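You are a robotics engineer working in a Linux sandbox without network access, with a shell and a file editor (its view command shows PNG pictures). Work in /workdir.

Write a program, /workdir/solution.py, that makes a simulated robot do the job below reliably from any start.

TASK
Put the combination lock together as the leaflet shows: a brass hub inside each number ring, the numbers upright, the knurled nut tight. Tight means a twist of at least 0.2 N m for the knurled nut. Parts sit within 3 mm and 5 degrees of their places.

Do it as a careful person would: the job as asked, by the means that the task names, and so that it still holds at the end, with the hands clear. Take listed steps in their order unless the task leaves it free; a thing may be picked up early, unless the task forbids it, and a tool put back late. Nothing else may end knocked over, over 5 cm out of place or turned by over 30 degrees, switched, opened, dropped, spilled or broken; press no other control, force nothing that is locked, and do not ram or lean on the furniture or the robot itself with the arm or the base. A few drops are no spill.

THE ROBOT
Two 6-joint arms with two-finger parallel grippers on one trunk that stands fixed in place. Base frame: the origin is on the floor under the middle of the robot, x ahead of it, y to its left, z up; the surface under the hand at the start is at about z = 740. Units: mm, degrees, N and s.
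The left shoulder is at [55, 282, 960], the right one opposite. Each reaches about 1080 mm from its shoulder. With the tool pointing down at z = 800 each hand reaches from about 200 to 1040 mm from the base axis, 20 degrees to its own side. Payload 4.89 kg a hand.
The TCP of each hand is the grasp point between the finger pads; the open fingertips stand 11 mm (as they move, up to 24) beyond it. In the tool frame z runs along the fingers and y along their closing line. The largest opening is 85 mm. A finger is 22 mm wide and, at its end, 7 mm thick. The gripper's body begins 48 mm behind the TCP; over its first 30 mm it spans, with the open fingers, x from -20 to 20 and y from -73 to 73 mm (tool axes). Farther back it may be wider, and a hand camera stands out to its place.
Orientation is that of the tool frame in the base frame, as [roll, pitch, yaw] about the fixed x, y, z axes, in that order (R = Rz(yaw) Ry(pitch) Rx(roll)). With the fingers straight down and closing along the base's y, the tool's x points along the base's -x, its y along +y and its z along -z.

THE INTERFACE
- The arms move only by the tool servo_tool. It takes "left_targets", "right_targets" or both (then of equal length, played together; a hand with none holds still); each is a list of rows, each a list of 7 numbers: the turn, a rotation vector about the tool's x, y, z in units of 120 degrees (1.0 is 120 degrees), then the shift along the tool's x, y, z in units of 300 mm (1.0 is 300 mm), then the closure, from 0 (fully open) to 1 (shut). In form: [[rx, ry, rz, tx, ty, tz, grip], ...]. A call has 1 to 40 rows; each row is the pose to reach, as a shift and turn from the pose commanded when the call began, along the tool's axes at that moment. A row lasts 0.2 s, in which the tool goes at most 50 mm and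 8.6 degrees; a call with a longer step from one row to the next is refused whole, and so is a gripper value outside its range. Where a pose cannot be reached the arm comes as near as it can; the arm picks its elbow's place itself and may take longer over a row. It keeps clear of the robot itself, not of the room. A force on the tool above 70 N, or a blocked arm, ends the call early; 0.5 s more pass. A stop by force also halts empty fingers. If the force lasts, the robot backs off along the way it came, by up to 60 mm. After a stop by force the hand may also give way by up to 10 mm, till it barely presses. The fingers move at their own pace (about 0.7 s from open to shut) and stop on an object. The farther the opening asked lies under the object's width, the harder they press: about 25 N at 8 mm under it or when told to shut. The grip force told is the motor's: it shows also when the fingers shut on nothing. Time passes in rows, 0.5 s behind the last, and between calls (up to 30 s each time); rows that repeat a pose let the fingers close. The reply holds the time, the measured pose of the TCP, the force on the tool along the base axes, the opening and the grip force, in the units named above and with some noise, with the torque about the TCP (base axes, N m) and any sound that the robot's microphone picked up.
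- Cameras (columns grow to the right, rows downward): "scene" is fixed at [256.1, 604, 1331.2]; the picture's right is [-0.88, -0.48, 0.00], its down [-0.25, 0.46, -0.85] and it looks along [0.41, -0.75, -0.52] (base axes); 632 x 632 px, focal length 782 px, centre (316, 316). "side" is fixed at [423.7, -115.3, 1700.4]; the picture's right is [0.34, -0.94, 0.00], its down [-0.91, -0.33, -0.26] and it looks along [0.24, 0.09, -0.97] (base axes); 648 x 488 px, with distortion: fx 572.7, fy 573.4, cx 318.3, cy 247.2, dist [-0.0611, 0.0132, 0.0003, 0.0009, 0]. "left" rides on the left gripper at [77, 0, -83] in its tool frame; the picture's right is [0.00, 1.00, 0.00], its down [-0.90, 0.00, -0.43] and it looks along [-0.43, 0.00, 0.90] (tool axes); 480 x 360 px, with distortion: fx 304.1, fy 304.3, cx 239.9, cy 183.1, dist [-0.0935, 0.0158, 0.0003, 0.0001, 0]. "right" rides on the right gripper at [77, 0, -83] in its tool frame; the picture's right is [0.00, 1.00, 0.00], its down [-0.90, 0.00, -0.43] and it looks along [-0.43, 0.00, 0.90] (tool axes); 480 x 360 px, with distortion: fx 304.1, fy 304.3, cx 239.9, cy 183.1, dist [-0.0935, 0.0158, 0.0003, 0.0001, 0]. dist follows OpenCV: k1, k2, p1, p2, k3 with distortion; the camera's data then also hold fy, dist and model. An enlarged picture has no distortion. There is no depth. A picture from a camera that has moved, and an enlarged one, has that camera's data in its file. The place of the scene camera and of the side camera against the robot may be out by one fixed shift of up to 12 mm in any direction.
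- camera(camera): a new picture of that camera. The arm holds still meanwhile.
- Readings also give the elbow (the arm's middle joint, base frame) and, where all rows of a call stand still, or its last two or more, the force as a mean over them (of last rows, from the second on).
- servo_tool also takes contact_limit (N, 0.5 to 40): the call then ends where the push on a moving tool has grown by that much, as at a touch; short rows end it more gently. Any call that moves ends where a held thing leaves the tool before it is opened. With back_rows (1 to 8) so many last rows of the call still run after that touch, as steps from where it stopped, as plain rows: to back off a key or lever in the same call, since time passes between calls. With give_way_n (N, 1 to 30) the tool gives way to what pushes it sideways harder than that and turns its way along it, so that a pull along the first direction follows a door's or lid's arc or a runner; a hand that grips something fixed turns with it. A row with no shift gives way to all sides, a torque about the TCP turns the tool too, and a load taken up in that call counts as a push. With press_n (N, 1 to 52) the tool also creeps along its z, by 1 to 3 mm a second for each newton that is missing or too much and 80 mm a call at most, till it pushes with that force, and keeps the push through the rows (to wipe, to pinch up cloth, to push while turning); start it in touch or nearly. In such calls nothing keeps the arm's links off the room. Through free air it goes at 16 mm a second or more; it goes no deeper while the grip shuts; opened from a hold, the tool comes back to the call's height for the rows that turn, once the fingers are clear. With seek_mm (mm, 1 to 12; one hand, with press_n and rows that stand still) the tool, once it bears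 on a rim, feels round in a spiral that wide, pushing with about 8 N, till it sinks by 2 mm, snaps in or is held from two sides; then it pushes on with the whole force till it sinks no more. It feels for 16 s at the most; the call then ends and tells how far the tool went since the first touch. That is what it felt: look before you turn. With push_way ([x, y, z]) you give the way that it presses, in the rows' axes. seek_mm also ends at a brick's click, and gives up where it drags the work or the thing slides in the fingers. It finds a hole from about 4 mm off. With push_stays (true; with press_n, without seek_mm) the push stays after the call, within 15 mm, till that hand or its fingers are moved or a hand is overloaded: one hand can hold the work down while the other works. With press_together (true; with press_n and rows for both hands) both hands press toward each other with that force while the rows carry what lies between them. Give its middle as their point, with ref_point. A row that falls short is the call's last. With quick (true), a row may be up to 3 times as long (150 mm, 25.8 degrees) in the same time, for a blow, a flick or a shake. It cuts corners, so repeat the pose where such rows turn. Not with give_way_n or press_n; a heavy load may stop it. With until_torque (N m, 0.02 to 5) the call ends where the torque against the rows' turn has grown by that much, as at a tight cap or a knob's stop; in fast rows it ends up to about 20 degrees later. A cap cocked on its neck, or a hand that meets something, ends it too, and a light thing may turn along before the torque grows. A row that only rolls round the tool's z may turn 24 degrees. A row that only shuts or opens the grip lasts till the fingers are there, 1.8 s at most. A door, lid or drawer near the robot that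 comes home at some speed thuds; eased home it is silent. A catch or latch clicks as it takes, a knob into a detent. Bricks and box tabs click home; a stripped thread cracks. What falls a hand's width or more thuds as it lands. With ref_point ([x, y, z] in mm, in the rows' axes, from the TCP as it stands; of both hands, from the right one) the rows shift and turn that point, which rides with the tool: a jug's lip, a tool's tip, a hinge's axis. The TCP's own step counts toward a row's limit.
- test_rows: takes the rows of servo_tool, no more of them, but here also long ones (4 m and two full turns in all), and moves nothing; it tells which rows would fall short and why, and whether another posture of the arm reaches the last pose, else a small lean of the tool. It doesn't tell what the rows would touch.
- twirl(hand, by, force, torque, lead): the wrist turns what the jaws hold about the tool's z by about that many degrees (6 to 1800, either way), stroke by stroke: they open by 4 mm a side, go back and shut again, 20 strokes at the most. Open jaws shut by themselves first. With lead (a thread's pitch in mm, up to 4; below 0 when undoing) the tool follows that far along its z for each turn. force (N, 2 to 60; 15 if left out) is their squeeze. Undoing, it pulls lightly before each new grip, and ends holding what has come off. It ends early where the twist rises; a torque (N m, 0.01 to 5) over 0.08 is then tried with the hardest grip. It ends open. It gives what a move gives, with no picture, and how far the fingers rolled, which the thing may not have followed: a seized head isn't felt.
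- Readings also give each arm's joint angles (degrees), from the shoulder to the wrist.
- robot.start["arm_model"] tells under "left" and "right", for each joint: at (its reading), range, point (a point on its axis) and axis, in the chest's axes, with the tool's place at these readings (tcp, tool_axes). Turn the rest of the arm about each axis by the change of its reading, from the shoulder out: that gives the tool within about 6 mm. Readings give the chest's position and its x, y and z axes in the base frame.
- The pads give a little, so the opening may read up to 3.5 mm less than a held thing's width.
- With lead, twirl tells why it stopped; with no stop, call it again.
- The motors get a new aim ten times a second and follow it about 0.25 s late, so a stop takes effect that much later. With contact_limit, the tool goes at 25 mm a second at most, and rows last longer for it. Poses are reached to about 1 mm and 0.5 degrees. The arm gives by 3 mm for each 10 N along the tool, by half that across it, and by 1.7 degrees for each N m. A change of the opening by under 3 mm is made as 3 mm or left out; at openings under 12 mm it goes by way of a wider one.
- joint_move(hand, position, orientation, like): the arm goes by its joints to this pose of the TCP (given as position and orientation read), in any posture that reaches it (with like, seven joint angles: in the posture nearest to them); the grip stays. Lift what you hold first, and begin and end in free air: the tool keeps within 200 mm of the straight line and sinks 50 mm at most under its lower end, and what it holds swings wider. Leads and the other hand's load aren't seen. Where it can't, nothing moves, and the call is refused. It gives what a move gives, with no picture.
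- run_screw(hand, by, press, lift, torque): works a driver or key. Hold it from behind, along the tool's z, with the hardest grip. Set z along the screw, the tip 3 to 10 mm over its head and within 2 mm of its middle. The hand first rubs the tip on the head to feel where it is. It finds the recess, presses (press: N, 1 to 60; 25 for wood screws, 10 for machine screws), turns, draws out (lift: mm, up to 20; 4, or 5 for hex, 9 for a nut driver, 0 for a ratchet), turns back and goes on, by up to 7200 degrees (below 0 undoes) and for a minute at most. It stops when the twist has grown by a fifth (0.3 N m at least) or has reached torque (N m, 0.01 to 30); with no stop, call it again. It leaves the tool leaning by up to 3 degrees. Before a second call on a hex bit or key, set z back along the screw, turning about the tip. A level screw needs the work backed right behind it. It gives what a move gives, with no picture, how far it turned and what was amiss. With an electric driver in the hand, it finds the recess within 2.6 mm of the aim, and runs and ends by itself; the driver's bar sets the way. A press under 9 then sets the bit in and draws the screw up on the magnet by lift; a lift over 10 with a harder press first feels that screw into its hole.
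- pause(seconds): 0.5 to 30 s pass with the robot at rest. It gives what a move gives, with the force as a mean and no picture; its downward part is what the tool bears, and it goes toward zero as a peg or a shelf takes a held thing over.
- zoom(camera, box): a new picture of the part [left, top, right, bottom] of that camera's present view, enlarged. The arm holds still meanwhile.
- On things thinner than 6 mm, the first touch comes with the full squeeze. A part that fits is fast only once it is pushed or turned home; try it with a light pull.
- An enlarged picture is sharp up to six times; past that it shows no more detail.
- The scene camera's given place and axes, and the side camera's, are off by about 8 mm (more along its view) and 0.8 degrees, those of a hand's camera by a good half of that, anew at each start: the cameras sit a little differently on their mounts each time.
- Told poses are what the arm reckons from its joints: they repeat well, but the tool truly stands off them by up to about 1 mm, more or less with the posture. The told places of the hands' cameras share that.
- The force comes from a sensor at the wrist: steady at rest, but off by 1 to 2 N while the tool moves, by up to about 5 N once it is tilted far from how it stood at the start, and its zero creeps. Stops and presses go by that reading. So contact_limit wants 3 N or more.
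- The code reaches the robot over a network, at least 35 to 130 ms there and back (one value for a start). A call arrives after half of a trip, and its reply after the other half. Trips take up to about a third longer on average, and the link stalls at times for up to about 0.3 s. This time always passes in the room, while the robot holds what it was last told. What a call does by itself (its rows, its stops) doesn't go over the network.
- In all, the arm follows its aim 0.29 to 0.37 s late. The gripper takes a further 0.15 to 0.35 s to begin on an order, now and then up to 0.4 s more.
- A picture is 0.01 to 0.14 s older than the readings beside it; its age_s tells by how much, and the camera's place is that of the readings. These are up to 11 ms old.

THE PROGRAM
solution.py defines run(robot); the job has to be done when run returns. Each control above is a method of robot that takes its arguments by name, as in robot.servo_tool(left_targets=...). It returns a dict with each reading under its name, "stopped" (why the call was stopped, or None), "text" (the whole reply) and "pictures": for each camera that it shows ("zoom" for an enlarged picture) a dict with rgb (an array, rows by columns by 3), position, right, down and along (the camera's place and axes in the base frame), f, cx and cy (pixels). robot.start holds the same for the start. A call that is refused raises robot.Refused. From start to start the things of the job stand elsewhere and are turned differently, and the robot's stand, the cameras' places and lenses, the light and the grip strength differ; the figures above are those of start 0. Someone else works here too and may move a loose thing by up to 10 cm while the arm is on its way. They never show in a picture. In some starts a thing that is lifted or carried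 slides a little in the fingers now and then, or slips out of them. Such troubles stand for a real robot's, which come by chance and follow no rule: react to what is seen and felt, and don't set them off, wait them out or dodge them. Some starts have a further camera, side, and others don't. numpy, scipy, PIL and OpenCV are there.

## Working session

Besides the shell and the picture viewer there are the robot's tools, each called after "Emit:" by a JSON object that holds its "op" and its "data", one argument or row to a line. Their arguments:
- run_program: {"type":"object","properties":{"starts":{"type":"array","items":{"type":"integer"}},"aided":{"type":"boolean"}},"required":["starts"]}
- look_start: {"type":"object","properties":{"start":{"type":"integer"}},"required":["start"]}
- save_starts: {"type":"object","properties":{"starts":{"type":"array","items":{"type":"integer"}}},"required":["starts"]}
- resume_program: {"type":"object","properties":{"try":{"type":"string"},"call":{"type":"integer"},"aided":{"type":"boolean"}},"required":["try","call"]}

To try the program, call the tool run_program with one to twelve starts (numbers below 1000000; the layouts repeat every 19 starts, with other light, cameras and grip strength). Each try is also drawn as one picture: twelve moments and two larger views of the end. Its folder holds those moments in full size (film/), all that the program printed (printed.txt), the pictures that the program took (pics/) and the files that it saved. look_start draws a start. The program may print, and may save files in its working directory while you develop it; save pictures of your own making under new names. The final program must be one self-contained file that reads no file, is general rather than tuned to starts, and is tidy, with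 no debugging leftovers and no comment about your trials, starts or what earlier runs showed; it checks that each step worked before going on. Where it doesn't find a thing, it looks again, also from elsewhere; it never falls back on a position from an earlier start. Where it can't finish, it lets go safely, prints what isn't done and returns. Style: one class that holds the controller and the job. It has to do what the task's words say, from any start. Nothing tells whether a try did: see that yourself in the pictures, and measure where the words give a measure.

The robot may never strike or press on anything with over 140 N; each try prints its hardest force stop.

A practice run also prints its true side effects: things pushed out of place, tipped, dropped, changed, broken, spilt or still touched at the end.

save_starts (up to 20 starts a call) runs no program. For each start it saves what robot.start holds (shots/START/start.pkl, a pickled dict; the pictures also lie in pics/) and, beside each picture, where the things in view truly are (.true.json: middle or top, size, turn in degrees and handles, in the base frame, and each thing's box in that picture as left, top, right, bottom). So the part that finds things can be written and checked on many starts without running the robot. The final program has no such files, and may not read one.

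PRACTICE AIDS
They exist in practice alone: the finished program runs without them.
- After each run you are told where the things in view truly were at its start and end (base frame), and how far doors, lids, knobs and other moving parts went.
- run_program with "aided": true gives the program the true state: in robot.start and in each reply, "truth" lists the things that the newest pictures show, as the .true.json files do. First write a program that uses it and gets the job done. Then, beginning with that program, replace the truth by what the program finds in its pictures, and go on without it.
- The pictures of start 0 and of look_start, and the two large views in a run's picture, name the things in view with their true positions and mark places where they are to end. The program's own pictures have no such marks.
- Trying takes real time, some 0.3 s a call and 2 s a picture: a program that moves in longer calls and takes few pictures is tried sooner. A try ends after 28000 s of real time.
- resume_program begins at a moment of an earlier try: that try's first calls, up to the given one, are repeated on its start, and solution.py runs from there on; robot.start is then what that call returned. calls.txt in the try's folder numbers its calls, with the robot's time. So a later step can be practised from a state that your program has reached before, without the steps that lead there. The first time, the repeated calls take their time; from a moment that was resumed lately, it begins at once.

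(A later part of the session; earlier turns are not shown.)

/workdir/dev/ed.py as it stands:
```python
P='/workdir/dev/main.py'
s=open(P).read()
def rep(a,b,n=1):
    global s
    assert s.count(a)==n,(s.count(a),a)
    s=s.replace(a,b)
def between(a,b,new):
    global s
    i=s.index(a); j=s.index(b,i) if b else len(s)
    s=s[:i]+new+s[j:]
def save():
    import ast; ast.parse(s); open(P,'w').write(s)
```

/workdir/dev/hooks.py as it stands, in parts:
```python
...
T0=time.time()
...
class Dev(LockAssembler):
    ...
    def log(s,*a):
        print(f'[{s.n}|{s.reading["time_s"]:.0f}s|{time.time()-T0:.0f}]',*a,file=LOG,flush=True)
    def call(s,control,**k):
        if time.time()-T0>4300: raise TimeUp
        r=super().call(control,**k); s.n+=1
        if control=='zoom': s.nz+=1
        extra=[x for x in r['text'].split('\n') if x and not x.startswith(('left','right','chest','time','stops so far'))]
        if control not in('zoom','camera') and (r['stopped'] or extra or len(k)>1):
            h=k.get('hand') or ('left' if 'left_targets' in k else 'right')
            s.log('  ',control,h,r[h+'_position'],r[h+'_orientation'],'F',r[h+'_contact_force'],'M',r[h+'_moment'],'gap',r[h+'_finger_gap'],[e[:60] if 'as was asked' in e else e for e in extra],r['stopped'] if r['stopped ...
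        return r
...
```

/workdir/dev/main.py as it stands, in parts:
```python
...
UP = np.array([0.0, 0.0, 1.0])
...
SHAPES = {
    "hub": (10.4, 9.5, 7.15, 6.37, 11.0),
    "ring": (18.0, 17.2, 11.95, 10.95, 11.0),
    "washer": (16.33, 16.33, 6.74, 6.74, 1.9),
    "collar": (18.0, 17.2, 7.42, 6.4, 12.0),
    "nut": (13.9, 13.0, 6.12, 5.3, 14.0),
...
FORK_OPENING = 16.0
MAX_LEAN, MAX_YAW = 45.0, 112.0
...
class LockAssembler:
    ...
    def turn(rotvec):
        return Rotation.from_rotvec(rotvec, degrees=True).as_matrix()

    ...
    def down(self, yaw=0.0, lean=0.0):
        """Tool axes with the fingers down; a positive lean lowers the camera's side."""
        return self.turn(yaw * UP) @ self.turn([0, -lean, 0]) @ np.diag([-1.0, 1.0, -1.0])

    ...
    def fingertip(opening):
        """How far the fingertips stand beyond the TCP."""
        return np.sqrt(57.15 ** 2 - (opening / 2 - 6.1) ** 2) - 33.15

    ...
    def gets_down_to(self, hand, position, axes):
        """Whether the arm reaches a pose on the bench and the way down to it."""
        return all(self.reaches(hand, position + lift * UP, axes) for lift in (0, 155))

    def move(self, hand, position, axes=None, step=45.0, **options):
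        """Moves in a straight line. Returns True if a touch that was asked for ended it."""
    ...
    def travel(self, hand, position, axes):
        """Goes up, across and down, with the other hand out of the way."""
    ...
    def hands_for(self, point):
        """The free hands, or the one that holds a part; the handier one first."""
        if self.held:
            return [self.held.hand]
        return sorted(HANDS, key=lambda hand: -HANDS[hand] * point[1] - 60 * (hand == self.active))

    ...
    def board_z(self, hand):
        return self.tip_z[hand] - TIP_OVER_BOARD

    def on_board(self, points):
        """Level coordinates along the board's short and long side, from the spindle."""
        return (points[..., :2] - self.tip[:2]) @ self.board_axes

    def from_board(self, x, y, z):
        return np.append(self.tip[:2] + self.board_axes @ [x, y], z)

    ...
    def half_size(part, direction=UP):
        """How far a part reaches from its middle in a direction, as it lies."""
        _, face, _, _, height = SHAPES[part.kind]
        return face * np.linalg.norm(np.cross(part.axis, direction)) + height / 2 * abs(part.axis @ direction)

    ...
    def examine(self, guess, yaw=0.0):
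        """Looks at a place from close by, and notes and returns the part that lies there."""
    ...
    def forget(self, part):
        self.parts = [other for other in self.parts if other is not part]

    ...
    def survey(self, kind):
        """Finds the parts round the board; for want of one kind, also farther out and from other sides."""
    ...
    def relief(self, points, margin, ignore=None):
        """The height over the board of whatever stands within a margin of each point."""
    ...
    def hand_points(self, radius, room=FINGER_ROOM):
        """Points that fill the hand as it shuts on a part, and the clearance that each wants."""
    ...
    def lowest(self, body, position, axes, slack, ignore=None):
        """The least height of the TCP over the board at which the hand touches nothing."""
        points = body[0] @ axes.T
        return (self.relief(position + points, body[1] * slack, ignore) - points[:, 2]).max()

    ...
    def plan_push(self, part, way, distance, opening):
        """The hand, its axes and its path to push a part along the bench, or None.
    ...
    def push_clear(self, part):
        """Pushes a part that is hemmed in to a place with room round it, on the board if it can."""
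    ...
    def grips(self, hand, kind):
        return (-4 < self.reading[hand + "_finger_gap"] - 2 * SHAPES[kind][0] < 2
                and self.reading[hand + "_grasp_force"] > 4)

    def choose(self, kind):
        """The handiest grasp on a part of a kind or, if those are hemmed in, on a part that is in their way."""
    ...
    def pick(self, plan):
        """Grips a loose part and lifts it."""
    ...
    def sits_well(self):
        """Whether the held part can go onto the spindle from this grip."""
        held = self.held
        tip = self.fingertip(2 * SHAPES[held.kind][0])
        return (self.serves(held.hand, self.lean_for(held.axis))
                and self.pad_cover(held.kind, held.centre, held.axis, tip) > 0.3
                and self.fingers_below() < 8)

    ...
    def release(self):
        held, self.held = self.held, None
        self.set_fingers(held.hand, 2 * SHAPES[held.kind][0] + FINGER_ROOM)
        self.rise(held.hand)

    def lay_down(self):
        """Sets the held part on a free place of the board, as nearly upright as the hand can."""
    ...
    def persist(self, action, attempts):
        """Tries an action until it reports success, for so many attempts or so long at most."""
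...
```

```bash
cd /workdir && cat > /tmp/e.py <<'E'
import sys; sys.path.insert(0,'/workdir/dev')
import ed
ed.between("        ground = self.relief(part.centre[None], -SHAPES[part.kind][0], part)[0]\n        if self.relief(part.centre + np.linspace(25","    def push_to_edge",'''        ground = self.relief(part.centre[None], -SHAPES[part.kind][0], part)[0]
        track = part.centre + np.linspace(10, distance, 20)[:, None] * way
        if self.relief(track, width - 3, part, shackle=False).max() > ground:
            return None
        body, tip = self.hand_points(opening / 2, 0), self.fingertip(opening)
        line = part.centre + np.linspace(-length - 14, distance - length - 7, 30)[:, None] * way
        stances = ((0,), (0,), (0, -180, 180)) if opening else ((0, -5, 5, -10, 10, -14, 14), (0, -20, 20), (-90, 90))
        for aside, lean, yaw, hand in product(*stances, self.hands_for(part.centre)):
            axes = self.down(heading + yaw, lean)
            path = line + aside * side - tip * axes[:, 2]
            floor = self.lowest(body, path[0], axes, 1.2, part)
            path[:, 2] = self.board_z(hand) + floor
            edge = np.linspace(-11, 11, 12)[:, None] * axes[:, 0] + aside * side + (floor + tip * axes[2, 2]) * UP
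            bears = (abs(edge @ side) < 0.7 * width) & (edge[:, 2] < ground + 1.5 * self.half_size(part))
            if (abs(heading + yaw) < MAX_YAW and bears.any() and abs(edge[:, 2].min() - ground) < 0.1
                    and all(self.lowest(body, position, axes, 1.2, part) < floor + 0.1
                            and self.gets_down_to(hand, position, axes) for position in path)):
                return hand, axes, path
        return None

    def push(self, part, way, distance, opening=0.0):
        """Pushes a part with the fingertips and finds it again. Returns False if they have no room."""
        plan = self.plan_push(part, way, distance, opening)
        if not plan:
            return False
        hand, axes, path = plan
        self.forget(part)
        self.opening[hand] = opening
        self.travel(hand, path[0] + (2 * self.half_size(part) + 8) * UP, axes)
        self.move(hand, path[0] - 4 * UP, step=2, contact_limit=3)
        path[:, 2] = self.aim[hand][0][2] + 0.6
        self.move(hand, path[0])
        self.move(hand, path[-1], step=7 if opening else 2.5, contact_limit=6)
        self.move(hand, self.aim[hand][0] - 4 * way)
        self.examine(part.centre + distance * way)
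        return True

''')
ed.rep('''    def relief(self, points, margin, ignore=None):''','''    def relief(self, points, margin, ignore=None, shackle=True):''')
ed.rep('''((0, 0), (37, 37), 27), ((24, 0), (24, 13), 35)]
''','''((0, 0), (37, 37), 27)]
        if shackle:  # It overhangs the board, so a part can pass under it where the hand can't.
            blocks.append(((24, 0), (24, 13), 35))
''')
ed.save()
E
python /tmp/e.py && python /tmp/t1.py 019_start8 | cut -c1-200
cat > dev/loop.py <<'E'

class Faulty(Dev):
    def __init__(s,robot):
        super().__init__(robot)
        s.rng=np.random.default_rng(int(1000*abs(robot.start['left_position'][0]+7*robot.start['right_position'][1]))+SEED); s.only=None
    def push(s,part,way,distance,opening=0.0):
        p=s.plan_push(part,way,distance,opening)
        if p: s.log('PUSH',part.kind,s.on_board(part.centre),part.axis,p[0],way[:2],distance,opening,'lean',np.degrees(np.arcsin(-p[1][2,0])).round(),'tip',s.on_board(p[2][0]+s.fingertip(opening)*p[1][:,2]))
        return bool(p) and super().push(part,way,distance,opening)
    def loose(s,kind):
        return [p for p in super().loose(kind) if s.only is None or all(np.linalg.norm((p.centre-q)[:2])>10 for q in s.only)]
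    def missing(s):
        return super().missing() if s.only is None else [] if s.loose(s.kind) else [s.kind]
    def toss(s):
        h=s.held; r=SHAPES[h.kind][0]; body=s.hand_points(r)
        for _ in range(300):
            side=s.rng.choice([0,0,0,0,90,-90,180]); along=s.rng.uniform(-40,40); out=37+r+s.rng.uniform(1,8)
            x,y,_=s.turn(side*UP)@[out,along,0]
            axes=s.down(0 if side in(0,180) else s.rng.choice([90,-90]),s.rng.choice([0,0,20,-20,40]))
            spot=s.from_board(x,y,s.board_z(h.hand)); p=spot-axes@h.centre
            p[2]=s.board_z(h.hand)+s.lowest(body,p,axes,3)+6
            if p[2]<s.board_z(h.hand)+75 and s.gets_down_to(h.hand,p,axes): break
        s.travel(h.hand,p,axes); s.log('FAULT toss',h.kind,round(x),round(y)); s.release()
        s.examine(spot+6*UP,np.clip(np.degrees(np.arctan2(-y,-x)),-90,90))
    def take(s):
        if s.held and not s.grips(s.held.hand,s.held.kind): s.release()
        if not s.held: s.pick(s.choose(s.kind))
        if s.held.kind!=s.kind or s.held.kind=='hub' and not s.sits_well(): s.log('ASIDE',s.held.kind); s.lay_down(); return False
        return True
    def assemble(s):
        s.persist(s.get_ready,2); s.survey('hub')
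        for kind,n in PLAN:
            s.kind=kind; s.only=None
            if not s.persist(s.take,3): continue
            s.only=[p.centre for p in s.parts if p.kind==kind]
            for i in range(n):
                if time.time()-T0>LIMIT: return
                t=s.reading['time_s']
                try: s.toss()
                except RuntimeError as e: s.log('toss failed',e)
                at=[(s.on_board(p.centre).round(),p.axis.round(1)) for p in s.loose(kind)]
                def attempt():
                    try: return s.take()
                    except RuntimeError as e:
                        s.log('EXC',e)
                        if 'can be gripped' in str(e): raise TimeUp
                        return False
                keep=list(s.parts)
                try: ok=s.persist(attempt,7)
                except TimeUp: ok=False; s.parts=keep
                s.log('OUTCOME',kind,at,ok,round(s.reading['time_s']-t))
                if not ok: break
            if s.held: s.lay_down()
SEED=1; PLAN=[('hub',5),('washer',2),('hub',5),('ring',2),('hub',5)]; LIMIT=1700
E
cat dev/main.py dev/hooks.py dev/loop.py | sed 's/time.time()-T0>4300/time.time()-T0>2100/' > solution.py; python -c "import ast;ast.parse(open('solution.py').read())"
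```

```text
019_start8 [649.6  30.4 868.7]
hub 67 25 [0.68, -0.73, 0] | left way [-0.  1.] 45 yaw 0.0 lean -20.0 tip from [67.   0.5] clear True 0.0s
hub 48 22 [0. 0. 1.] | left way [-0.  1.] 45 yaw 0.0 lean -20.0 tip from [62.  -1.5] clear True 0.1s
hub 48 0 [0. 0. 1.] | left way [-0.  1.] 90 yaw 0.0 lean -20.0 tip from [ 62.  -23.5] clear True 0.6s
hub 54 -9 [0. 0. 1.] | right way [0.5 0.9] 45 yaw -30.0 lean -20.0 tip from [ 54.4 -36.4] clear True 0.1s
hub 43 -25 [1, 0, 0] | right way [0.5 0.9] 90 yaw -30.0 lean -20.0 tip from [ 42.6 -53.6] clear True 1.1s
hub 43 0 [1, 0, 0] clear False 1.5s
hub 48 -10 [0, 1, 0] | left way [ 0. -1.] 65 yaw 0.0 lean -20.0 tip from [62.   9.5] clear True 0.5s
hub 56 -2 [0.9, 0.4, 0] | right way [0.5 0.9] 45 yaw -30.0 lean -20.0 tip from [ 56.1 -29.8] clear True 0.1s
ring 44 -34 [1, 0, 0] | right way [0.5 0.9] 90 yaw -30.0 lean -20.0 tip from [ 36.8 -66.4] clear True 0.6s
hub 0 48 [1, 0, 0] | left way [1. 0.] 90 yaw 90.0 lean -20.0 tip from [-19.5  53. ] clear True 1.1s
hub -7 44 [0.3, 1, 0] | left way [1. 0.] 90 yaw 90.0 lean -20.0 tip from [-31.7  49. ] clear True 1.0s
hub -48 0 [0, 1, 0] | left way [ 0. -1.] 90 yaw 0.0 lean 20.0 tip from [-53.   19.5] clear True 0.7s
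washer 53 -8 [0. 0. 1.] edge False clear False 1.7s
washer 0 54 [0. 0. 1.] edge False | left way [1. 0.] 90 yaw 90.0 lean -20.0 tip from [-30.3  54. ] clear True 1.0s
washer -54 0 [0. 0. 1.] edge False | left way [ 0. -1.] 90 yaw 0.0 lean 20.0 tip from [-54.   30.3] clear True 0.7s
washer 60 150 [0. 0. 1.] | left way [1. 0.] 68 yaw 0.0 lean -0.0 tip from [ 29.7 150. ] edge True | left way [-1. -0.] 45 yaw -90.0 lean -0.0 tip from [ 90.3 150. ] clear True 0.1s
washer -100 -50 [0. 0. 1.] | right way [-1. -0.] 28 yaw 0.0 lean -0.0 tip from [-69.7 -50. ] edge True | right way [0.5 0.9] 45 yaw -30.0 lean -0.0 tip from [-115.2  -76.3] clear True 0.1s
```

Emit:
{"op": "run_program", "data": {
  "starts": [0,4,10,15,7]
}}

```text
start 0: the program ran to its end; ended at 984 s after 362 calls; force stops 0; side effects: none; picture: runs/025_start0/film.png
truly, at the start (base frame, mm): brass hub middle [805.0, -19.0, 745.0], turned -74.0 degrees; number ring middle [645.0, 185.0, 754.0], turned -41.0 degrees; brass hub middle [702.0, -71.0, 754.0], turned -19.0 degrees; number ring middle [685.0, 79.0, 754.0], turned -57.0 degrees; brass hub middle [808.0, 51.0, 745.0], turned -92.0 degrees; number ring middle [794.0, -137.0, 745.0], turned 99.0 degrees; brass hub middle [712.0, -157.0, 754.0], turned -31.0 degrees; number ring middle [782.0, 167.0, 751.0], turned 147.0 degrees; thrust washer middle [570.0, 55.0, 759.0], turned -90.0 degrees; end collar middle [558.0, 151.0, 755.0], turned -2.0 degrees; knurled nut middle [448.0, -92.0, 747.0], turned -149.0 degrees; yellow t-shirt middle [723.0, -471.0, 772.0], its own corners (two of the hem, then the upper outer ends) [[644.0, -475.0, 741.0], [716.0, -467.0, 741.0], [772.0, -569.0, 741.0], [668.0, -394.0, 741.0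]], the middle of its top edge [807.0, -493.0, 745.0], 20% lying open; lock barrel middle [665.0, -20.0, 808.0], turned -90.0 degrees; lock board middle [650.0, -20.0, 757.0], turned -90.0 degrees; lock leaflet middle [935.0, -48.0, 873.0], turned -90.0 degrees
truly, at the end (base frame, mm): brass hub middle [620.0, -120.0, 754.0], turned -80.0 degrees; number ring middle [645.0, 185.0, 754.0], turned -41.0 degrees; brass hub middle [702.0, -71.0, 754.0], turned -19.0 degrees; number ring middle [699.0, 80.0, 766.0], turned 135.0 degrees; brass hub middle [703.0, -36.0, 757.0], turned -74.0 degrees; number ring middle [794.0, -137.0, 745.0], turned 99.0 degrees; brass hub middle [698.0, -138.0, 754.0], turned 92.0 degrees; number ring middle [782.0, 167.0, 751.0], turned 147.0 degrees; thrust washer middle [705.0, -52.0, 756.0], turned -101.0 degrees; end collar middle [558.0, 151.0, 755.0], turned -2.0 degrees; knurled nut middle [448.0, -92.0, 747.0], turned -149.0 degrees; lock barrel middle [665.0, -20.0, 808.0], turned -90.0 degrees; lock board middle [650.0, -20.0, 757.0], turned -90.0 degrees; lock leaflet middle [935.0, -48.0, 873.0], turned -90.0 degrees; yellow t-shirt middle [723.0, -471.0, 772.0], its own corners (two of the hem, then the upper outer ends) [[644.0, -475.0, 741.0], [716.0, -467.0, 741.0], [772.0, -569.0, 741.0], [668.0, -394.0, 741.0]], the middle of its top edge [807.0, -493.0, 745.0], 20% lying open

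start 4: the program ran to its end; ended at 1548 s after 419 calls; force stops 0; side effects: none; picture: runs/025_start4/film.png
truly, at the start (base frame, mm): brass hub middle [722.0, 196.0, 754.0], turned 143.0 degrees; number ring middle [799.0, 7.0, 754.0], turned 2.0 degrees; brass hub middle [730.0, -34.0, 754.0], turned 96.0 degrees; number ring middle [843.0, 109.0, 745.0], turned -73.0 degrees; brass hub middle [854.0, 316.0, 745.0], turned 13.0 degrees; number ring middle [804.0, 173.0, 754.0], turned 20.0 degrees; brass hub middle [756.0, 64.0, 754.0], turned 84.0 degrees; number ring middle [679.0, 355.0, 754.0], turned 144.0 degrees; thrust washer middle [620.0, 205.0, 759.0], turned -90.0 degrees; end collar middle [616.0, -118.0, 755.0], turned 78.0 degrees; knurled nut middle [515.0, 285.0, 747.0], turned 123.0 degrees; lock barrel middle [715.0, 130.0, 808.0], turned -90.0 degrees; lock board middle [700.0, 130.0, 757.0], turned -90.0 degrees
truly, at the end (base frame, mm): brass hub middle [686.0, 178.0, 754.0], turned 99.0 degrees; number ring middle [799.0, 7.0, 754.0], turned 2.0 degrees; brass hub middle [730.0, -34.0, 754.0], turned 96.0 degrees; number ring middle [843.0, 109.0, 745.0], turned -73.0 degrees; brass hub middle [751.0, 127.0, 754.0], turned 24.0 degrees; number ring middle [772.0, 250.0, 754.0], turned 19.0 degrees; brass hub middle [749.0, 104.0, 759.0], turned 49.0 degrees; number ring middle [679.0, 355.0, 754.0], turned 144.0 degrees; thrust washer middle [689.0, 270.0, 750.0], turned -157.0 degrees; end collar middle [616.0, -118.0, 755.0], turned 78.0 degrees; knurled nut middle [515.0, 285.0, 747.0], turned 123.0 degrees; lock barrel middle [715.0, 130.0, 808.0], turned -90.0 degrees; new gear middle [640.0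, -600.0, 767.0], turned -90.0 degrees; lock board middle [700.0, 130.0, 757.0], turned -90.0 degrees
TIME UP

start 10: the program ran to its end; ended at 1318 s after 508 calls; force stops 0; side effects: none; picture: runs/025_start10/film.png
truly, at the start (base frame, mm): brass hub middle [573.0, 155.0, 754.0], turned -85.0 degrees; number ring middle [561.0, 263.0, 754.0], turned -44.0 degrees; brass hub middle [700.0, -128.0, 754.0], turned 13.0 degrees; number ring middle [696.0, -15.0, 754.0], turned -174.0 degrees; brass hub middle [627.0, -93.0, 754.0], turned 89.0 degrees; number ring middle [747.0, 201.0, 745.0], turned -87.0 degrees; brass hub middle [614.0, -141.0, 754.0], turned 152.0 degrees; number ring middle [725.0, 144.0, 753.0], turned 81.0 degrees; thrust washer middle [520.0, 155.0, 759.0], turned -90.0 degrees; end collar middle [425.0, 107.0, 746.0], turned 99.0 degrees; knurled nut middle [474.0, -138.0, 753.0], turned 68.0 degrees; yellow t-shirt middle [673.0, -371.0, 772.0], its own corners (two of the hem, then the upper outer ends) [[594.0, -375.0, 741.0], [666.0, -367.0, 741.0], [722.0, -469.0, 741.0], [618.0, -294.0, 741.0]], the middle of its top edge [757.0, -393.0, 745.0], 20% lying open; lock barrel middle [615.0, 80.0, 808.0], turned -90.0 degrees; lock board middle [600.0, 80.0, 757.0], turned -90.0 degrees
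truly, at the end (base frame, mm): brass hub middle [574.0, 155.0, 754.0], turned -85.0 degrees; number ring middle [626.0, 241.0, 754.0], turned 113.0 degrees; brass hub middle [550.0, 222.0, 754.0], turned 69.0 degrees; number ring middle [697.0, -14.0, 754.0], turned -174.0 degrees; brass hub middle [532.0, -18.0, 754.0], turned 87.0 degrees; number ring middle [747.0, 201.0, 745.0], turned -87.0 degrees; brass hub middle [651.0, 182.0, 754.0], turned 146.0 degrees; number ring middle [728.0, 148.0, 752.0], turned 81.0 degrees; thrust washer middle [612.0, -18.0, 750.0], turned -67.0 degrees; end collar middle [425.0, 107.0, 746.0], turned 99.0 degrees; knurled nut middle [475.0, -137.0, 753.0], turned 69.0 degrees; lock barrel middle [616.0, 80.0, 808.0], turned -90.0 degrees; lock board middle [601.0, 80.0, 757.0], turned -90.0 degrees; new gear middle [540.0, -650.0, 767.0], turned -90.0 degrees; lock leaflet middle [886.0, 62.0, 873.0], turned -90.0 degrees; yellow t-shirt middle [673.0, -371.0, 772.0], its own corners (two of the hem, then the upper outer ends) [[594.0, -375.0, 741.0], [666.0, -367.0, 741.0], [722.0, -469.0, 741.0], [618.0, -294.0, 741.0]], the middle of its top edge [757.0, -393.0, 745.0], 20% lying open

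start 15: the program ran to its end; ended at 1345 s after 451 calls; force stops 0; side effects: lk hub0 is still touched; picture: runs/025_start15/film.png
truly, at the start (base frame, mm): brass hub middle [763.0, -34.0, 754.0], turned -50.0 degrees; number ring middle [676.0, 192.0, 754.0], turned -167.0 degrees; brass hub middle [724.0, 14.0, 754.0], turned 93.0 degrees; number ring middle [798.0, 215.0, 745.0], turned 60.0 degrees; brass hub middle [683.0, 71.0, 754.0], turned -126.0 degrees; number ring middle [743.0, 79.0, 754.0], turned -117.0 degrees; brass hub middle [650.0, -94.0, 754.0], turned -65.0 degrees; number ring middle [713.0, 318.0, 754.0], turned 32.0 degrees; thrust washer middle [570.0, 205.0, 759.0], turned -90.0 degrees; end collar middle [447.0, 66.0, 746.0], turned -132.0 degrees; knurled nut middle [558.0, 280.0, 756.0], turned 120.0 degrees; lock barrel middle [665.0, 130.0, 808.0], turned -90.0 degrees; lock board middle [650.0, 130.0, 757.0], turned -90.0 degrees; yellow t-shirt middle [723.0, -321.0, 772.0], its own corners (two of the hem, then the upper outer ends) [[644.0, -325.0, 741.0], [716.0, -317.0, 741.0], [772.0, -419.0, 741.0], [668.0, -244.0, 741.0]], the middle of its top edge [807.0, -343.0, 745.0], 20% lying open; lock leaflet middle [934.0, 130.0, 873.0], turned -90.0 degrees
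truly, at the end (base frame, mm): brass hub middle [703.0, 102.0, 898.0], turned 21.0 degrees; number ring middle [681.0, 229.0, 754.0], turned 94.0 degrees; brass hub middle [695.0, 150.0, 754.0], turned 112.0 degrees; number ring middle [798.0, 215.0, 745.0], turned 60.0 degrees; brass hub middle [581.0, 29.0, 754.0], turned 141.0 degrees; number ring middle [660.0, -11.0, 754.0], turned -113.0 degrees; brass hub middle [752.0, 100.0, 754.0], turned -88.0 degrees; number ring middle [721.0, 309.0, 754.0], turned 23.0 degrees; thrust washer middle [721.0, -91.0, 750.0], turned -22.0 degrees; end collar middle [447.0, 66.0, 746.0], turned -132.0 degrees; knurled nut middle [558.0, 280.0, 756.0], turned 120.0 degrees; lock barrel middle [665.0, 130.0, 808.0], turned -90.0 degrees; lock board middle [650.0, 130.0, 757.0], turned -90.0 degrees; lock leaflet middle [934.0, 130.0, 873.0], turned -90.0 degrees; new gear middle [590.0, -600.0, 767.0], turned -90.0 degrees; yellow t-shirt middle [723.0, -321.0, 772.0], its own corners (two of the hem, then the upper outer ends) [[644.0, -325.0, 741.0], [716.0, -317.0, 741.0], [772.0, -419.0, 741.0], [668.0, -244.0, 741.0]], the middle of its top edge [807.0, -343.0, 745.0], 20% lying open

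start 7: the program crashed; ended at 898 s after 280 calls; force stops 0; side effects: none; picture: runs/025_start7/film.png
truly, at the start (base frame, mm): brass hub middle [900.0, -6.0, 745.0], turned 9.0 degrees; number ring middle [737.0, 129.0, 754.0], turned 87.0 degrees; brass hub middle [879.0, -81.0, 750.0], turned 38.0 degrees; number ring middle [822.0, 137.0, 754.0], turned -100.0 degrees; brass hub middle [823.0, 71.0, 754.0], turned 18.0 degrees; number ring middle [790.0, -33.0, 754.0], turned -57.0 degrees; brass hub middle [867.0, -152.0, 754.0], turned 30.0 degrees; number ring middle [711.0, 226.0, 754.0], turned 133.0 degrees; thrust washer middle [670.0, 105.0, 759.0], turned -90.0 degrees; end collar middle [565.0, -152.0, 746.0], turned 102.0 degrees; knurled nut middle [527.0, -52.0, 747.0], turned -46.0 degrees; lock barrel middle [765.0, 30.0, 808.0], turned -90.0 degrees; lock board middle [750.0, 30.0, 757.0], turned -90.0 degrees
truly, at the end (base frame, mm): brass hub middle [900.0, -6.0, 745.0], turned 9.0 degrees; number ring middle [737.0, 129.0, 754.0], turned 87.0 degrees; brass hub middle [879.0, -81.0, 750.0], turned 38.0 degrees; number ring middle [822.0, 137.0, 754.0], turned -100.0 degrees; brass hub middle [802.0, 18.0, 754.0], turned 172.0 degrees; number ring middle [802.0, -91.0, 754.0], turned -23.0 degrees; brass hub middle [867.0, -152.0, 754.0], turned 30.0 degrees; number ring middle [711.0, 226.0, 754.0], turned 133.0 degrees; thrust washer middle [713.0, -115.0, 750.0], turned -157.0 degrees; end collar middle [565.0, -152.0, 746.0], turned 102.0 degrees; knurled nut middle [527.0, -52.0, 747.0], turned -46.0 degrees; lock barrel middle [765.0, 30.0, 808.0], turned -90.0 degrees; lock board middle [750.0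, 30.0, 757.0], turned -90.0 degrees; lock leaflet middle [1031.0, 55.0, 873.0], turned -89.0 degrees; yellow t-shirt middle [823.0, -421.0, 772.0], its own corners (two of the hem, then the upper outer ends) [[744.0, -425.0, 741.0], [816.0, -417.0, 741.0], [872.0, -519.0, 741.0], [768.0, -344.0, 741.0]], the middle of its top edge [907.0, -443.0, 745.0], 20% lying open
Traceback (most recent call last):
  File "solution.py", line 1323, in run
    try: (globals().get('Faulty') or Dev)(robot).assemble()
         ~~~~~~~~~~~~~~~~~~~~~~~~~~~~~~~~~~~~~~~~~~~~~~~~^^
  File "solution.py", line 1379, in assemble
    if s.held: s.lay_down()
               ~~~~~~~~~~^^
  File "solution.py", line 1038, in lay_down
    self.travel(hand, position + 40 * UP, axes)
    ~~~~~~~~~~~^^^^^^^^^^^^^^^^^^^^^^^^^^^^^^^^
  File "solution.py", line 197, in travel
    self.move(hand, position + lack * UP, axes)
    ~~~~~~~~~^^^^^^^^^^^^^^^^^^^^^^^^^^^^^^^^^^
  File "solution.py", line 1292, in move
    try: return super().move(hand,position,axes,*a,**k)
                ~~~~~~~~~~~~^^^^^^^^^^^^^^^^^^^^^^^^^^^
  File "solution.py", line 163, in move
    raise RuntimeError(stopped)
RuntimeError: stopped in row 4 (right hand): the held thing left the tool; the commanded pose is now the measured one
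```

```bash
cd /workdir; for n in 0 4 10 15 7; do echo "== $n"; grep -E "OUTCOME|PUSH|EXC|ASIDE|toss failed" runs/025_start$n/log.txt | sed -e 's/array(//g; s/  */ /g; s/stopped in row//' | cut -c1-150; done
```

```text
== 0
[93|208s|260] OUTCOME hub [([-27., 48.]), [ 0., -0., 1.]))] True 36
[108|254s|314] OUTCOME hub [([-7., 47.]), [ 0., -0., 1.]))] True 46
[124|292s|339] OUTCOME hub [([-24., -56.]), [0., 0., 1.]))] True 37
[142|325s|366] OUTCOME hub [([-37., 51.]), [ 0., -0., 1.]))] True 34
[158|360s|389] OUTCOME hub [([-35., -54.]), [0., 0., 1.]))] True 35
[186|449s|546] EXC the hub is hemmed in
[189|476s|602] EXC no washer was found that can be gripped
[189|476s|602] OUTCOME washer [([ 55., -33.]), [-0. , 0.4, 0.9]))] False 77
[206|550s|770] EXC no hub was found that can be gripped
[206|550s|770] OUTCOME hub [([ 53., -16.]), [0. , 0.3, 0.9]))] False 27
[227|630s|827] OUTCOME ring [([61., 18.]), [-0., -0., 1.]))] True 34
[247|693s|913] OUTCOME ring [] True 63
[278|791s|1048] OUTCOME hub [([-51., 26.]), [ 0., -0., 1.]))] True 32
[292|822s|1073] OUTCOME hub [([-27., -48.]), [0., 0., 1.]))] True 30
[308|859s|1098] OUTCOME hub [([-31., 53.]), [ 0., -0., 1.]))] True 37
[321|900s|1151] OUTCOME hub [([-45., 24.]), [-0., -0., 1.]))] True 41
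[342|944s|1193] EXC the hub is no longer where it was
[353|963s|1208] OUTCOME hub [] True 62
== 4
[87|224s|313] EXC no hub was found that can be gripped
[87|224s|313] OUTCOME hub [([50., -4.]), [0., 0., 1.]))] False 33
[109|318s|457] ASIDE ring
[126|394s|602] EXC  5 (left hand): the held thing left the tool; the commanded pose is now the measured one
[136|440s|679] EXC the fingers missed the washer
[149|497s|772] OUTCOME washer [([54., 36.]), [ 0., -0., 1.]))] True 254
[151|500s|774] toss failed  3 (left hand): the held thing left the tool; the commanded pose is now the measured one
[170|530s|796] OUTCOME washer [] True 33
[206|637s|947] OUTCOME hub [] True 54
[231|710s|1040] OUTCOME hub [([-19., -47.]), [0., 0., 1.]))] True 73
[251|752s|1081] OUTCOME hub [] True 43
[419|1547s|2104] OUTCOME hub [] False 795
== 10
[96|224s|300] OUTCOME hub [([-32., -54.]), [0., 0., 1.]))] True 33
[110|276s|371] OUTCOME hub [([50., 25.]), [ 0., -0., 1.]))] True 52
[123|333s|460] OUTCOME hub [([49., 16.]), [ 0., -0., 1.]))] True 57
[136|361s|495] OUTCOME hub [([-53., 8.]), [ 0., -0., 1.]))] True 28
[149|395s|533] OUTCOME hub [([54., 19.]), [ 0., -0., 1.]))] True 33
[178|483s|667] EXC the fingers missed the washer
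[192|534s|749] EXC the fingers missed the washer
[211|587s|820] EXC the washer is no longer where it was
[225|625s|873] EXC the fingers missed the washer
[239|671s|937] EXC the fingers missed the washer
[254|723s|1014] OUTCOME washer [([-54., 22.]), [-0., 0., 1.]))] True 302
[269|784s|1090] OUTCOME washer [([ 58., -34.]), [0., 0., 1.]))] True 61
[303|851s|1133] OUTCOME hub [([ 60., -35.]), [0., 0., 1.]))] True 36
[320|884s|1162] OUTCOME hub [([-51., 15.]), [0., 0., 1.]))] True 33
[333|919s|1204] OUTCOME hub [([-46., -12.]), [-0., -0., 1.]))] True 35
[346|963s|1255] OUTCOME hub [([ 49., -26.]), [0., 0., 1.]))] True 44
[363|1013s|1300] OUTCOME hub [([ 53., -14.]), [0., 0., 1.]))] True 51
[392|1071s|1333] OUTCOME ring [([ 13., -60.]), [-0., 0., 1.]))] True 30
[405|1104s|1358] OUTCOME ring [([55., 2.]), [ 0., -0., 1.]))] True 33
[439|1170s|1397] OUTCOME hub [([71., 18.]), [ 0., -0., 1.]))] True 36
[454|1207s|1422] OUTCOME hub [([-26., -50.]), [0., 0., 1.]))] True 37
[471|1247s|1451] OUTCOME hub [([ 54., -27.]), [0., 0., 1.]))] True 40
[487|1282s|1478] OUTCOME hub [] True 34
[500|1304s|1492] OUTCOME hub [([-52., -5.]), [-0., -0., 1.]))] True 23
== 15
[91|184s|227] OUTCOME hub [] True 39
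[104|230s|287] OUTCOME hub [([ 53., -26.]), [-0., 0., 1.]))] True 46
[119|304s|438] ASIDE ring
[136|381s|585] OUTCOME hub [([ 50., -25.]), [-0., 0., 1.]))] True 151
[149|444s|695] OUTCOME hub [([ 50., -25.]), [ 0., -0., 1.])), ([51., 33.]), [ 0., -0., 1.]))] True 63
[164|529s|869] ASIDE ring
[183|572s|916] OUTCOME hub [([51., 33.]), [ 0., -0., 1.]))] True 128
[215|674s|1046] OUTCOME washer [([-21., 54.]), [ 0., -0., 1.]))] True 77
[223|692s|1076] PUSH washer [ 53.83 -31.69] [0.03 0.41 0.91] left [0.87 0.5 ] 45 0.0 lean -20.0 tip [ 32.75 -55.4 ]
[232|722s|1103] EXC the washer was hemmed in and was pushed clear
[244|764s|1158] EXC the fingers missed the washer
[256|808s|1221] EXC the fingers missed the washer
[269|863s|1287] OUTCOME washer [([ 54., -32.]), [0. , 0.4, 0.9]))] True 189
[299|926s|1322] OUTCOME hub [([ 55., -35.]), [-0., 0., 1.]))] True 31
[312|950s|1337] OUTCOME hub [([56., 39.]), [ 0., -0., 1.]))] True 25
[320|982s|1419] EXC no hub was found that can be gripped
[320|982s|1419] OUTCOME hub [([44., 20.]), [-0., -0., 1.]))] False 31
[340|1054s|1455] OUTCOME ring [([ 61., -14.]), [-0., 0., 1.]))] True 30
[353|1086s|1482] OUTCOME ring [([65., 24.]), [0.4, 0.1, 0.9]))] True 32
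[387|1179s|1560] OUTCOME hub [([-46., 31.]), [ 0., -0., 1.]))] True 46
[423|1289s|1677] ASIDE hub
[438|1315s|1693] OUTCOME hub [] True 136
[451|1345s|1715] OUTCOME hub [([ 53., -27.]), [-0., 0., 1.]))] True 30
== 7
[90|204s|268] OUTCOME hub [] True 36
[107|290s|417] ASIDE ring
[122|329s|463] OUTCOME hub [([ 16., -49.]), [-0., 0., 1.]))] True 125
[136|363s|496] OUTCOME hub [([-51., 20.]), [ 0., -0., 1.]))] True 34
[150|395s|526] OUTCOME hub [([ 43., -41.]), [-0., 0., 1.]))] True 32
[158|428s|651] EXC no hub was found that can be gripped
[158|428s|651] OUTCOME hub [([ 51., -13.]), [-0., 0., 1.]))] False 32
[181|532s|764] EXC the fingers missed the washer
[194|590s|857] OUTCOME washer [([ 57., -39.]), [0., 0., 1.]))] True 116
[195|591s|858] toss failed  6 (left hand): the held thing left the tool; the commanded pose is now the measured one
[208|641s|927] EXC  16 (right hand): the held thing left the tool; the commanded pose is now the measured one
[223|694s|997] EXC the fingers missed the washer
[237|748s|1060] EXC the fingers missed the washer
[250|788s|1098] EXC the fingers missed the washer
[264|837s|1155] EXC the fingers missed the washer
[279|897s|1224] OUTCOME washer [] True 307
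```

```bash
cd /workdir && cat > /tmp/e.py <<'E'
import sys; sys.path.insert(0,'/workdir/dev')
import ed
ed.rep('''        stances = ((0,), (0,), (0, -180, 180)) if opening else ((0, -5, 5, -10, 10, -14, 14), (0, -20, 20), (-90, 90))
        for aside, lean, yaw, hand in product(*stances, self.hands_for(part.centre)):
''','''        stances = (product([0], [0], (0, -180, 180)) if opening else
                   product(sorted(range(-16, 17, 4), key=abs), (0, -9, 9, -20, 20), (-90, 90)))
        for (aside, lean, yaw), hand in product(stances, self.hands_for(part.centre)):
''')
ed.rep('''            axes = self.down(heading + yaw, lean)
            path = line + aside * side - tip * axes[:, 2]
''','''            axes = self.down(heading + yaw, lean)
            path = line + aside * side - tip * axes[:, 2]
            if abs(heading + yaw) > MAX_YAW:
                continue
''')
ed.rep("if (abs(heading + yaw) < MAX_YAW and bears.any() and","if (bears.any() and")
ed.rep('''        return ways[0][0] > 0 and any(self.push(part, np.array(way), to_edge + 8, FORK_OPENING)
                                      for to_edge, *way in ways)
''','''        pushes = (self.push(part, np.array(way), to_edge + 8, FORK_OPENING) for to_edge, *way in ways)
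        return ways[0][0] > 0 and (any(pushes) or self.push_clear(part))
''')
ed.rep("was pushed to the board's edge","was pushed toward an edge")
ed.save()
E
python /tmp/e.py && sed -n '/def plan_push/,/def push(/p' dev/main.py && python /tmp/t1.py 024_start4 024_start7 | cut -c1-130 | grep -E "hub (48|54|43)|washer|start"
```

```text
    def plan_push(self, part, way, distance, opening):
        """The hand, its axes and its path to push a part along the bench, or None.

        Parted fingers push with the fork between them, shut ones with a finger's flat back.
        """
        side, heading = np.cross(UP, way), np.degrees(np.arctan2(way[1], way[0]))
        length, width = self.half_size(part, way), self.half_size(part, side)
        ground = self.relief(part.centre[None], -SHAPES[part.kind][0], part)[0]
        track = part.centre + np.linspace(10, distance, 20)[:, None] * way
        if self.relief(track, width - 3, part, shackle=False).max() > ground:
            return None
        body, tip = self.hand_points(opening / 2, 0), self.fingertip(opening)
        line = part.centre + np.linspace(-length - 14, distance - length - 7, 30)[:, None] * way
        stances = (product([0], [0], (0, -180, 180)) if opening else
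                   product(sorted(range(-16, 17, 4), key=abs), (0, -9, 9, -20, 20), (-90, 90)))
        for (aside, lean, yaw), hand in product(stances, self.hands_for(part.centre)):
            axes = self.down(heading + yaw, lean)
            path = line + aside * side - tip * axes[:, 2]
            if abs(heading + yaw) > MAX_YAW:
                continue
            floor = self.lowest(body, path[0], axes, 1.2, part)
            path[:, 2] = self.board_z(hand) + floor
            edge = np.linspace(-11, 11, 12)[:, None] * axes[:, 0] + aside * side + (floor + tip * axes[2, 2]) * UP
            bears = (abs(edge @ side) < 0.7 * width) & (edge[:, 2] < ground + 1.5 * self.half_size(part))
            if (bears.any() and abs(edge[:, 2].min() - ground) < 0.1
                    and all(self.lowest(body, position, axes, 1.2, part) < floor + 0.1
                            and self.gets_down_to(hand, position, axes) for position in path)):
                return hand, axes, path
        return None

    def push(self, part, way, distance, opening=0.0):
024_start4 [699.1 130.3 868. ]
hub 48 22 [0. 0. 1.] | left way [0. 1.] 45 yaw -0.0 lean -20.0 tip from [60.  -1.5] clear True 0.1s
hub 48 0 [0. 0. 1.] | left way [ 0. -1.] 90 yaw -0.0 lean -20.0 tip from [60.  23.5] clear True 0.7s
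hub 54 -9 [0. 0. 1.] | left way [0.5 0.9] 45 yaw -30.0 lean -9.0 tip from [ 52.6 -35.4] clear True 0.2s
hub 43 -25 [1, 0, 0] | left way [0.5 0.9] 90 yaw -30.0 lean -9.0 tip from [ 44.4 -54.6] clear True 1.3s
hub 43 0 [1, 0, 0] clear False 1.8s
hub 48 -10 [0, 1, 0] | left way [ 0. -1.] 65 yaw -0.0 lean -20.0 tip from [60.   9.5] clear True 0.7s
washer 53 -8 [0. 0. 1.] | left way [ 0. -1.] 65 yaw -0.0 lean -9.0 tip from [61.  22.3] edge True | left way [ 0. -1.] 65 yaw -0.0
washer 0 54 [0. 0. 1.] | left way [1. 0.] 90 yaw 90.0 lean -9.0 tip from [-30.3  54. ] edge True | left way [1. 0.] 90 yaw 90.0 le
washer -54 0 [0. 0. 1.] | left way [ 0. -1.] 90 yaw -0.0 lean 9.0 tip from [-54.   30.3] edge True | left way [ 0. -1.] 90 yaw -0.
washer 60 150 [0. 0. 1.] | left way [1. 0.] 68 yaw -0.0 lean -0.0 tip from [ 29.7 150. ] edge True | left way [-1. -0.] 45 yaw -90
washer -100 -50 [0. 0. 1.] | left way [-1.  0.] 28 yaw -0.0 lean -0.0 tip from [-69.7 -50. ] edge True | left way [ 0.5 -0.9] 45 y
024_start7 [750.4  30.1 867.7]
hub 48 22 [0. 0. 1.] clear False 2.3s
hub 48 0 [0. 0. 1.] clear False 1.7s
hub 54 -9 [0. 0. 1.] clear False 2.5s
hub 43 -25 [1, 0, 0] clear False 2.0s
hub 43 0 [1, 0, 0] clear False 1.8s
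hub 48 -10 [0, 1, 0] clear False 2.2s
washer 53 -8 [0. 0. 1.] edge False clear False 4.4s
washer 0 54 [0. 0. 1.] | left way [1. 0.] 90 yaw 90.0 lean -9.0 tip from [-30.3  54. ] edge True | left way [1. 0.] 90 yaw 90.0 le
washer -54 0 [0. 0. 1.] | right way [ 0. -1.] 90 yaw 0.0 lean 9.0 tip from [-54.   30.3] edge True | right way [ 0. -1.] 90 yaw 0.
washer 60 150 [0. 0. 1.] | left way [1. 0.] 68 yaw 0.0 lean -0.0 tip from [ 29.7 150. ] edge True | left way [-1. -0.] 45 yaw -90.
washer -100 -50 [0. 0. 1.] | right way [-1. -0.] 28 yaw 0.0 lean -0.0 tip from [-69.7 -50. ] edge True | right way [0.5 0.9] 45 ya
```

```bash
cd /workdir && cat > /tmp/e.py <<'E'
import sys; sys.path.insert(0,'/workdir/dev')
import ed
ed.rep('''            axes = self.down(heading + yaw, lean)
            path = line + aside * side - tip * axes[:, 2]
            if abs(heading + yaw) > MAX_YAW:
                continue
''','''            if abs(heading + yaw) > MAX_YAW:
                continue
            axes = self.down(heading + yaw, lean)
            path = line + aside * side - tip * axes[:, 2]
''')
ed.save()
s=open('/workdir/dev/loop.py').read()
s=s.replace('''        for _ in range(300):
            side=s.rng.choice([0,0,0,0,90,-90,180]); along=s.rng.uniform(-40,40); out=37+r+s.rng.uniform(1,8)''','''        if s.mode=='lift':
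            p,R=s.aim[h.hand]; s.move(h.hand,p-s.rng.uniform(0,50)*UP,R@s.turn([*s.rng.uniform(-7,7,2),0]))
            s.log('FAULT toss',h.kind,s.on_board(p)); s.release(); return
        for _ in range(300):
            side=s.rng.choice([0,0,0,0,90,-90,180]); along=s.rng.uniform(-40,40); out=37+r+s.rng.uniform(1,8)
            if s.mode=='shackle': side=0; along/=2.5''')
s=s.replace("for kind,n in PLAN:","for kind,n,s.mode in PLAN:")
s=s.replace("            if s.held: s.lay_down()\n","            s.persist(s.clear_hands,2)\n")
s=s.replace("SEED=1; PLAN=[('hub',5),('washer',2),('hub',5),('ring',2),('hub',5)]; LIMIT=1700","SEED=2; PLAN=[('hub',5,'lift'),('washer',2,'near'),('hub',3,'shackle'),('hub',6,'lift'),('collar',2,'lift'),('hub',6,'lift')]; LIMIT=2100")
open('/workdir/dev/loop.py','w').write(s)
E
python /tmp/e.py; cat dev/main.py dev/hooks.py dev/loop.py | sed 's/time.time()-T0>4300/time.time()-T0>2400/' > solution.py; python -c "import ast;ast.parse(open('solution.py').read())"
```

```text
(no output)
```

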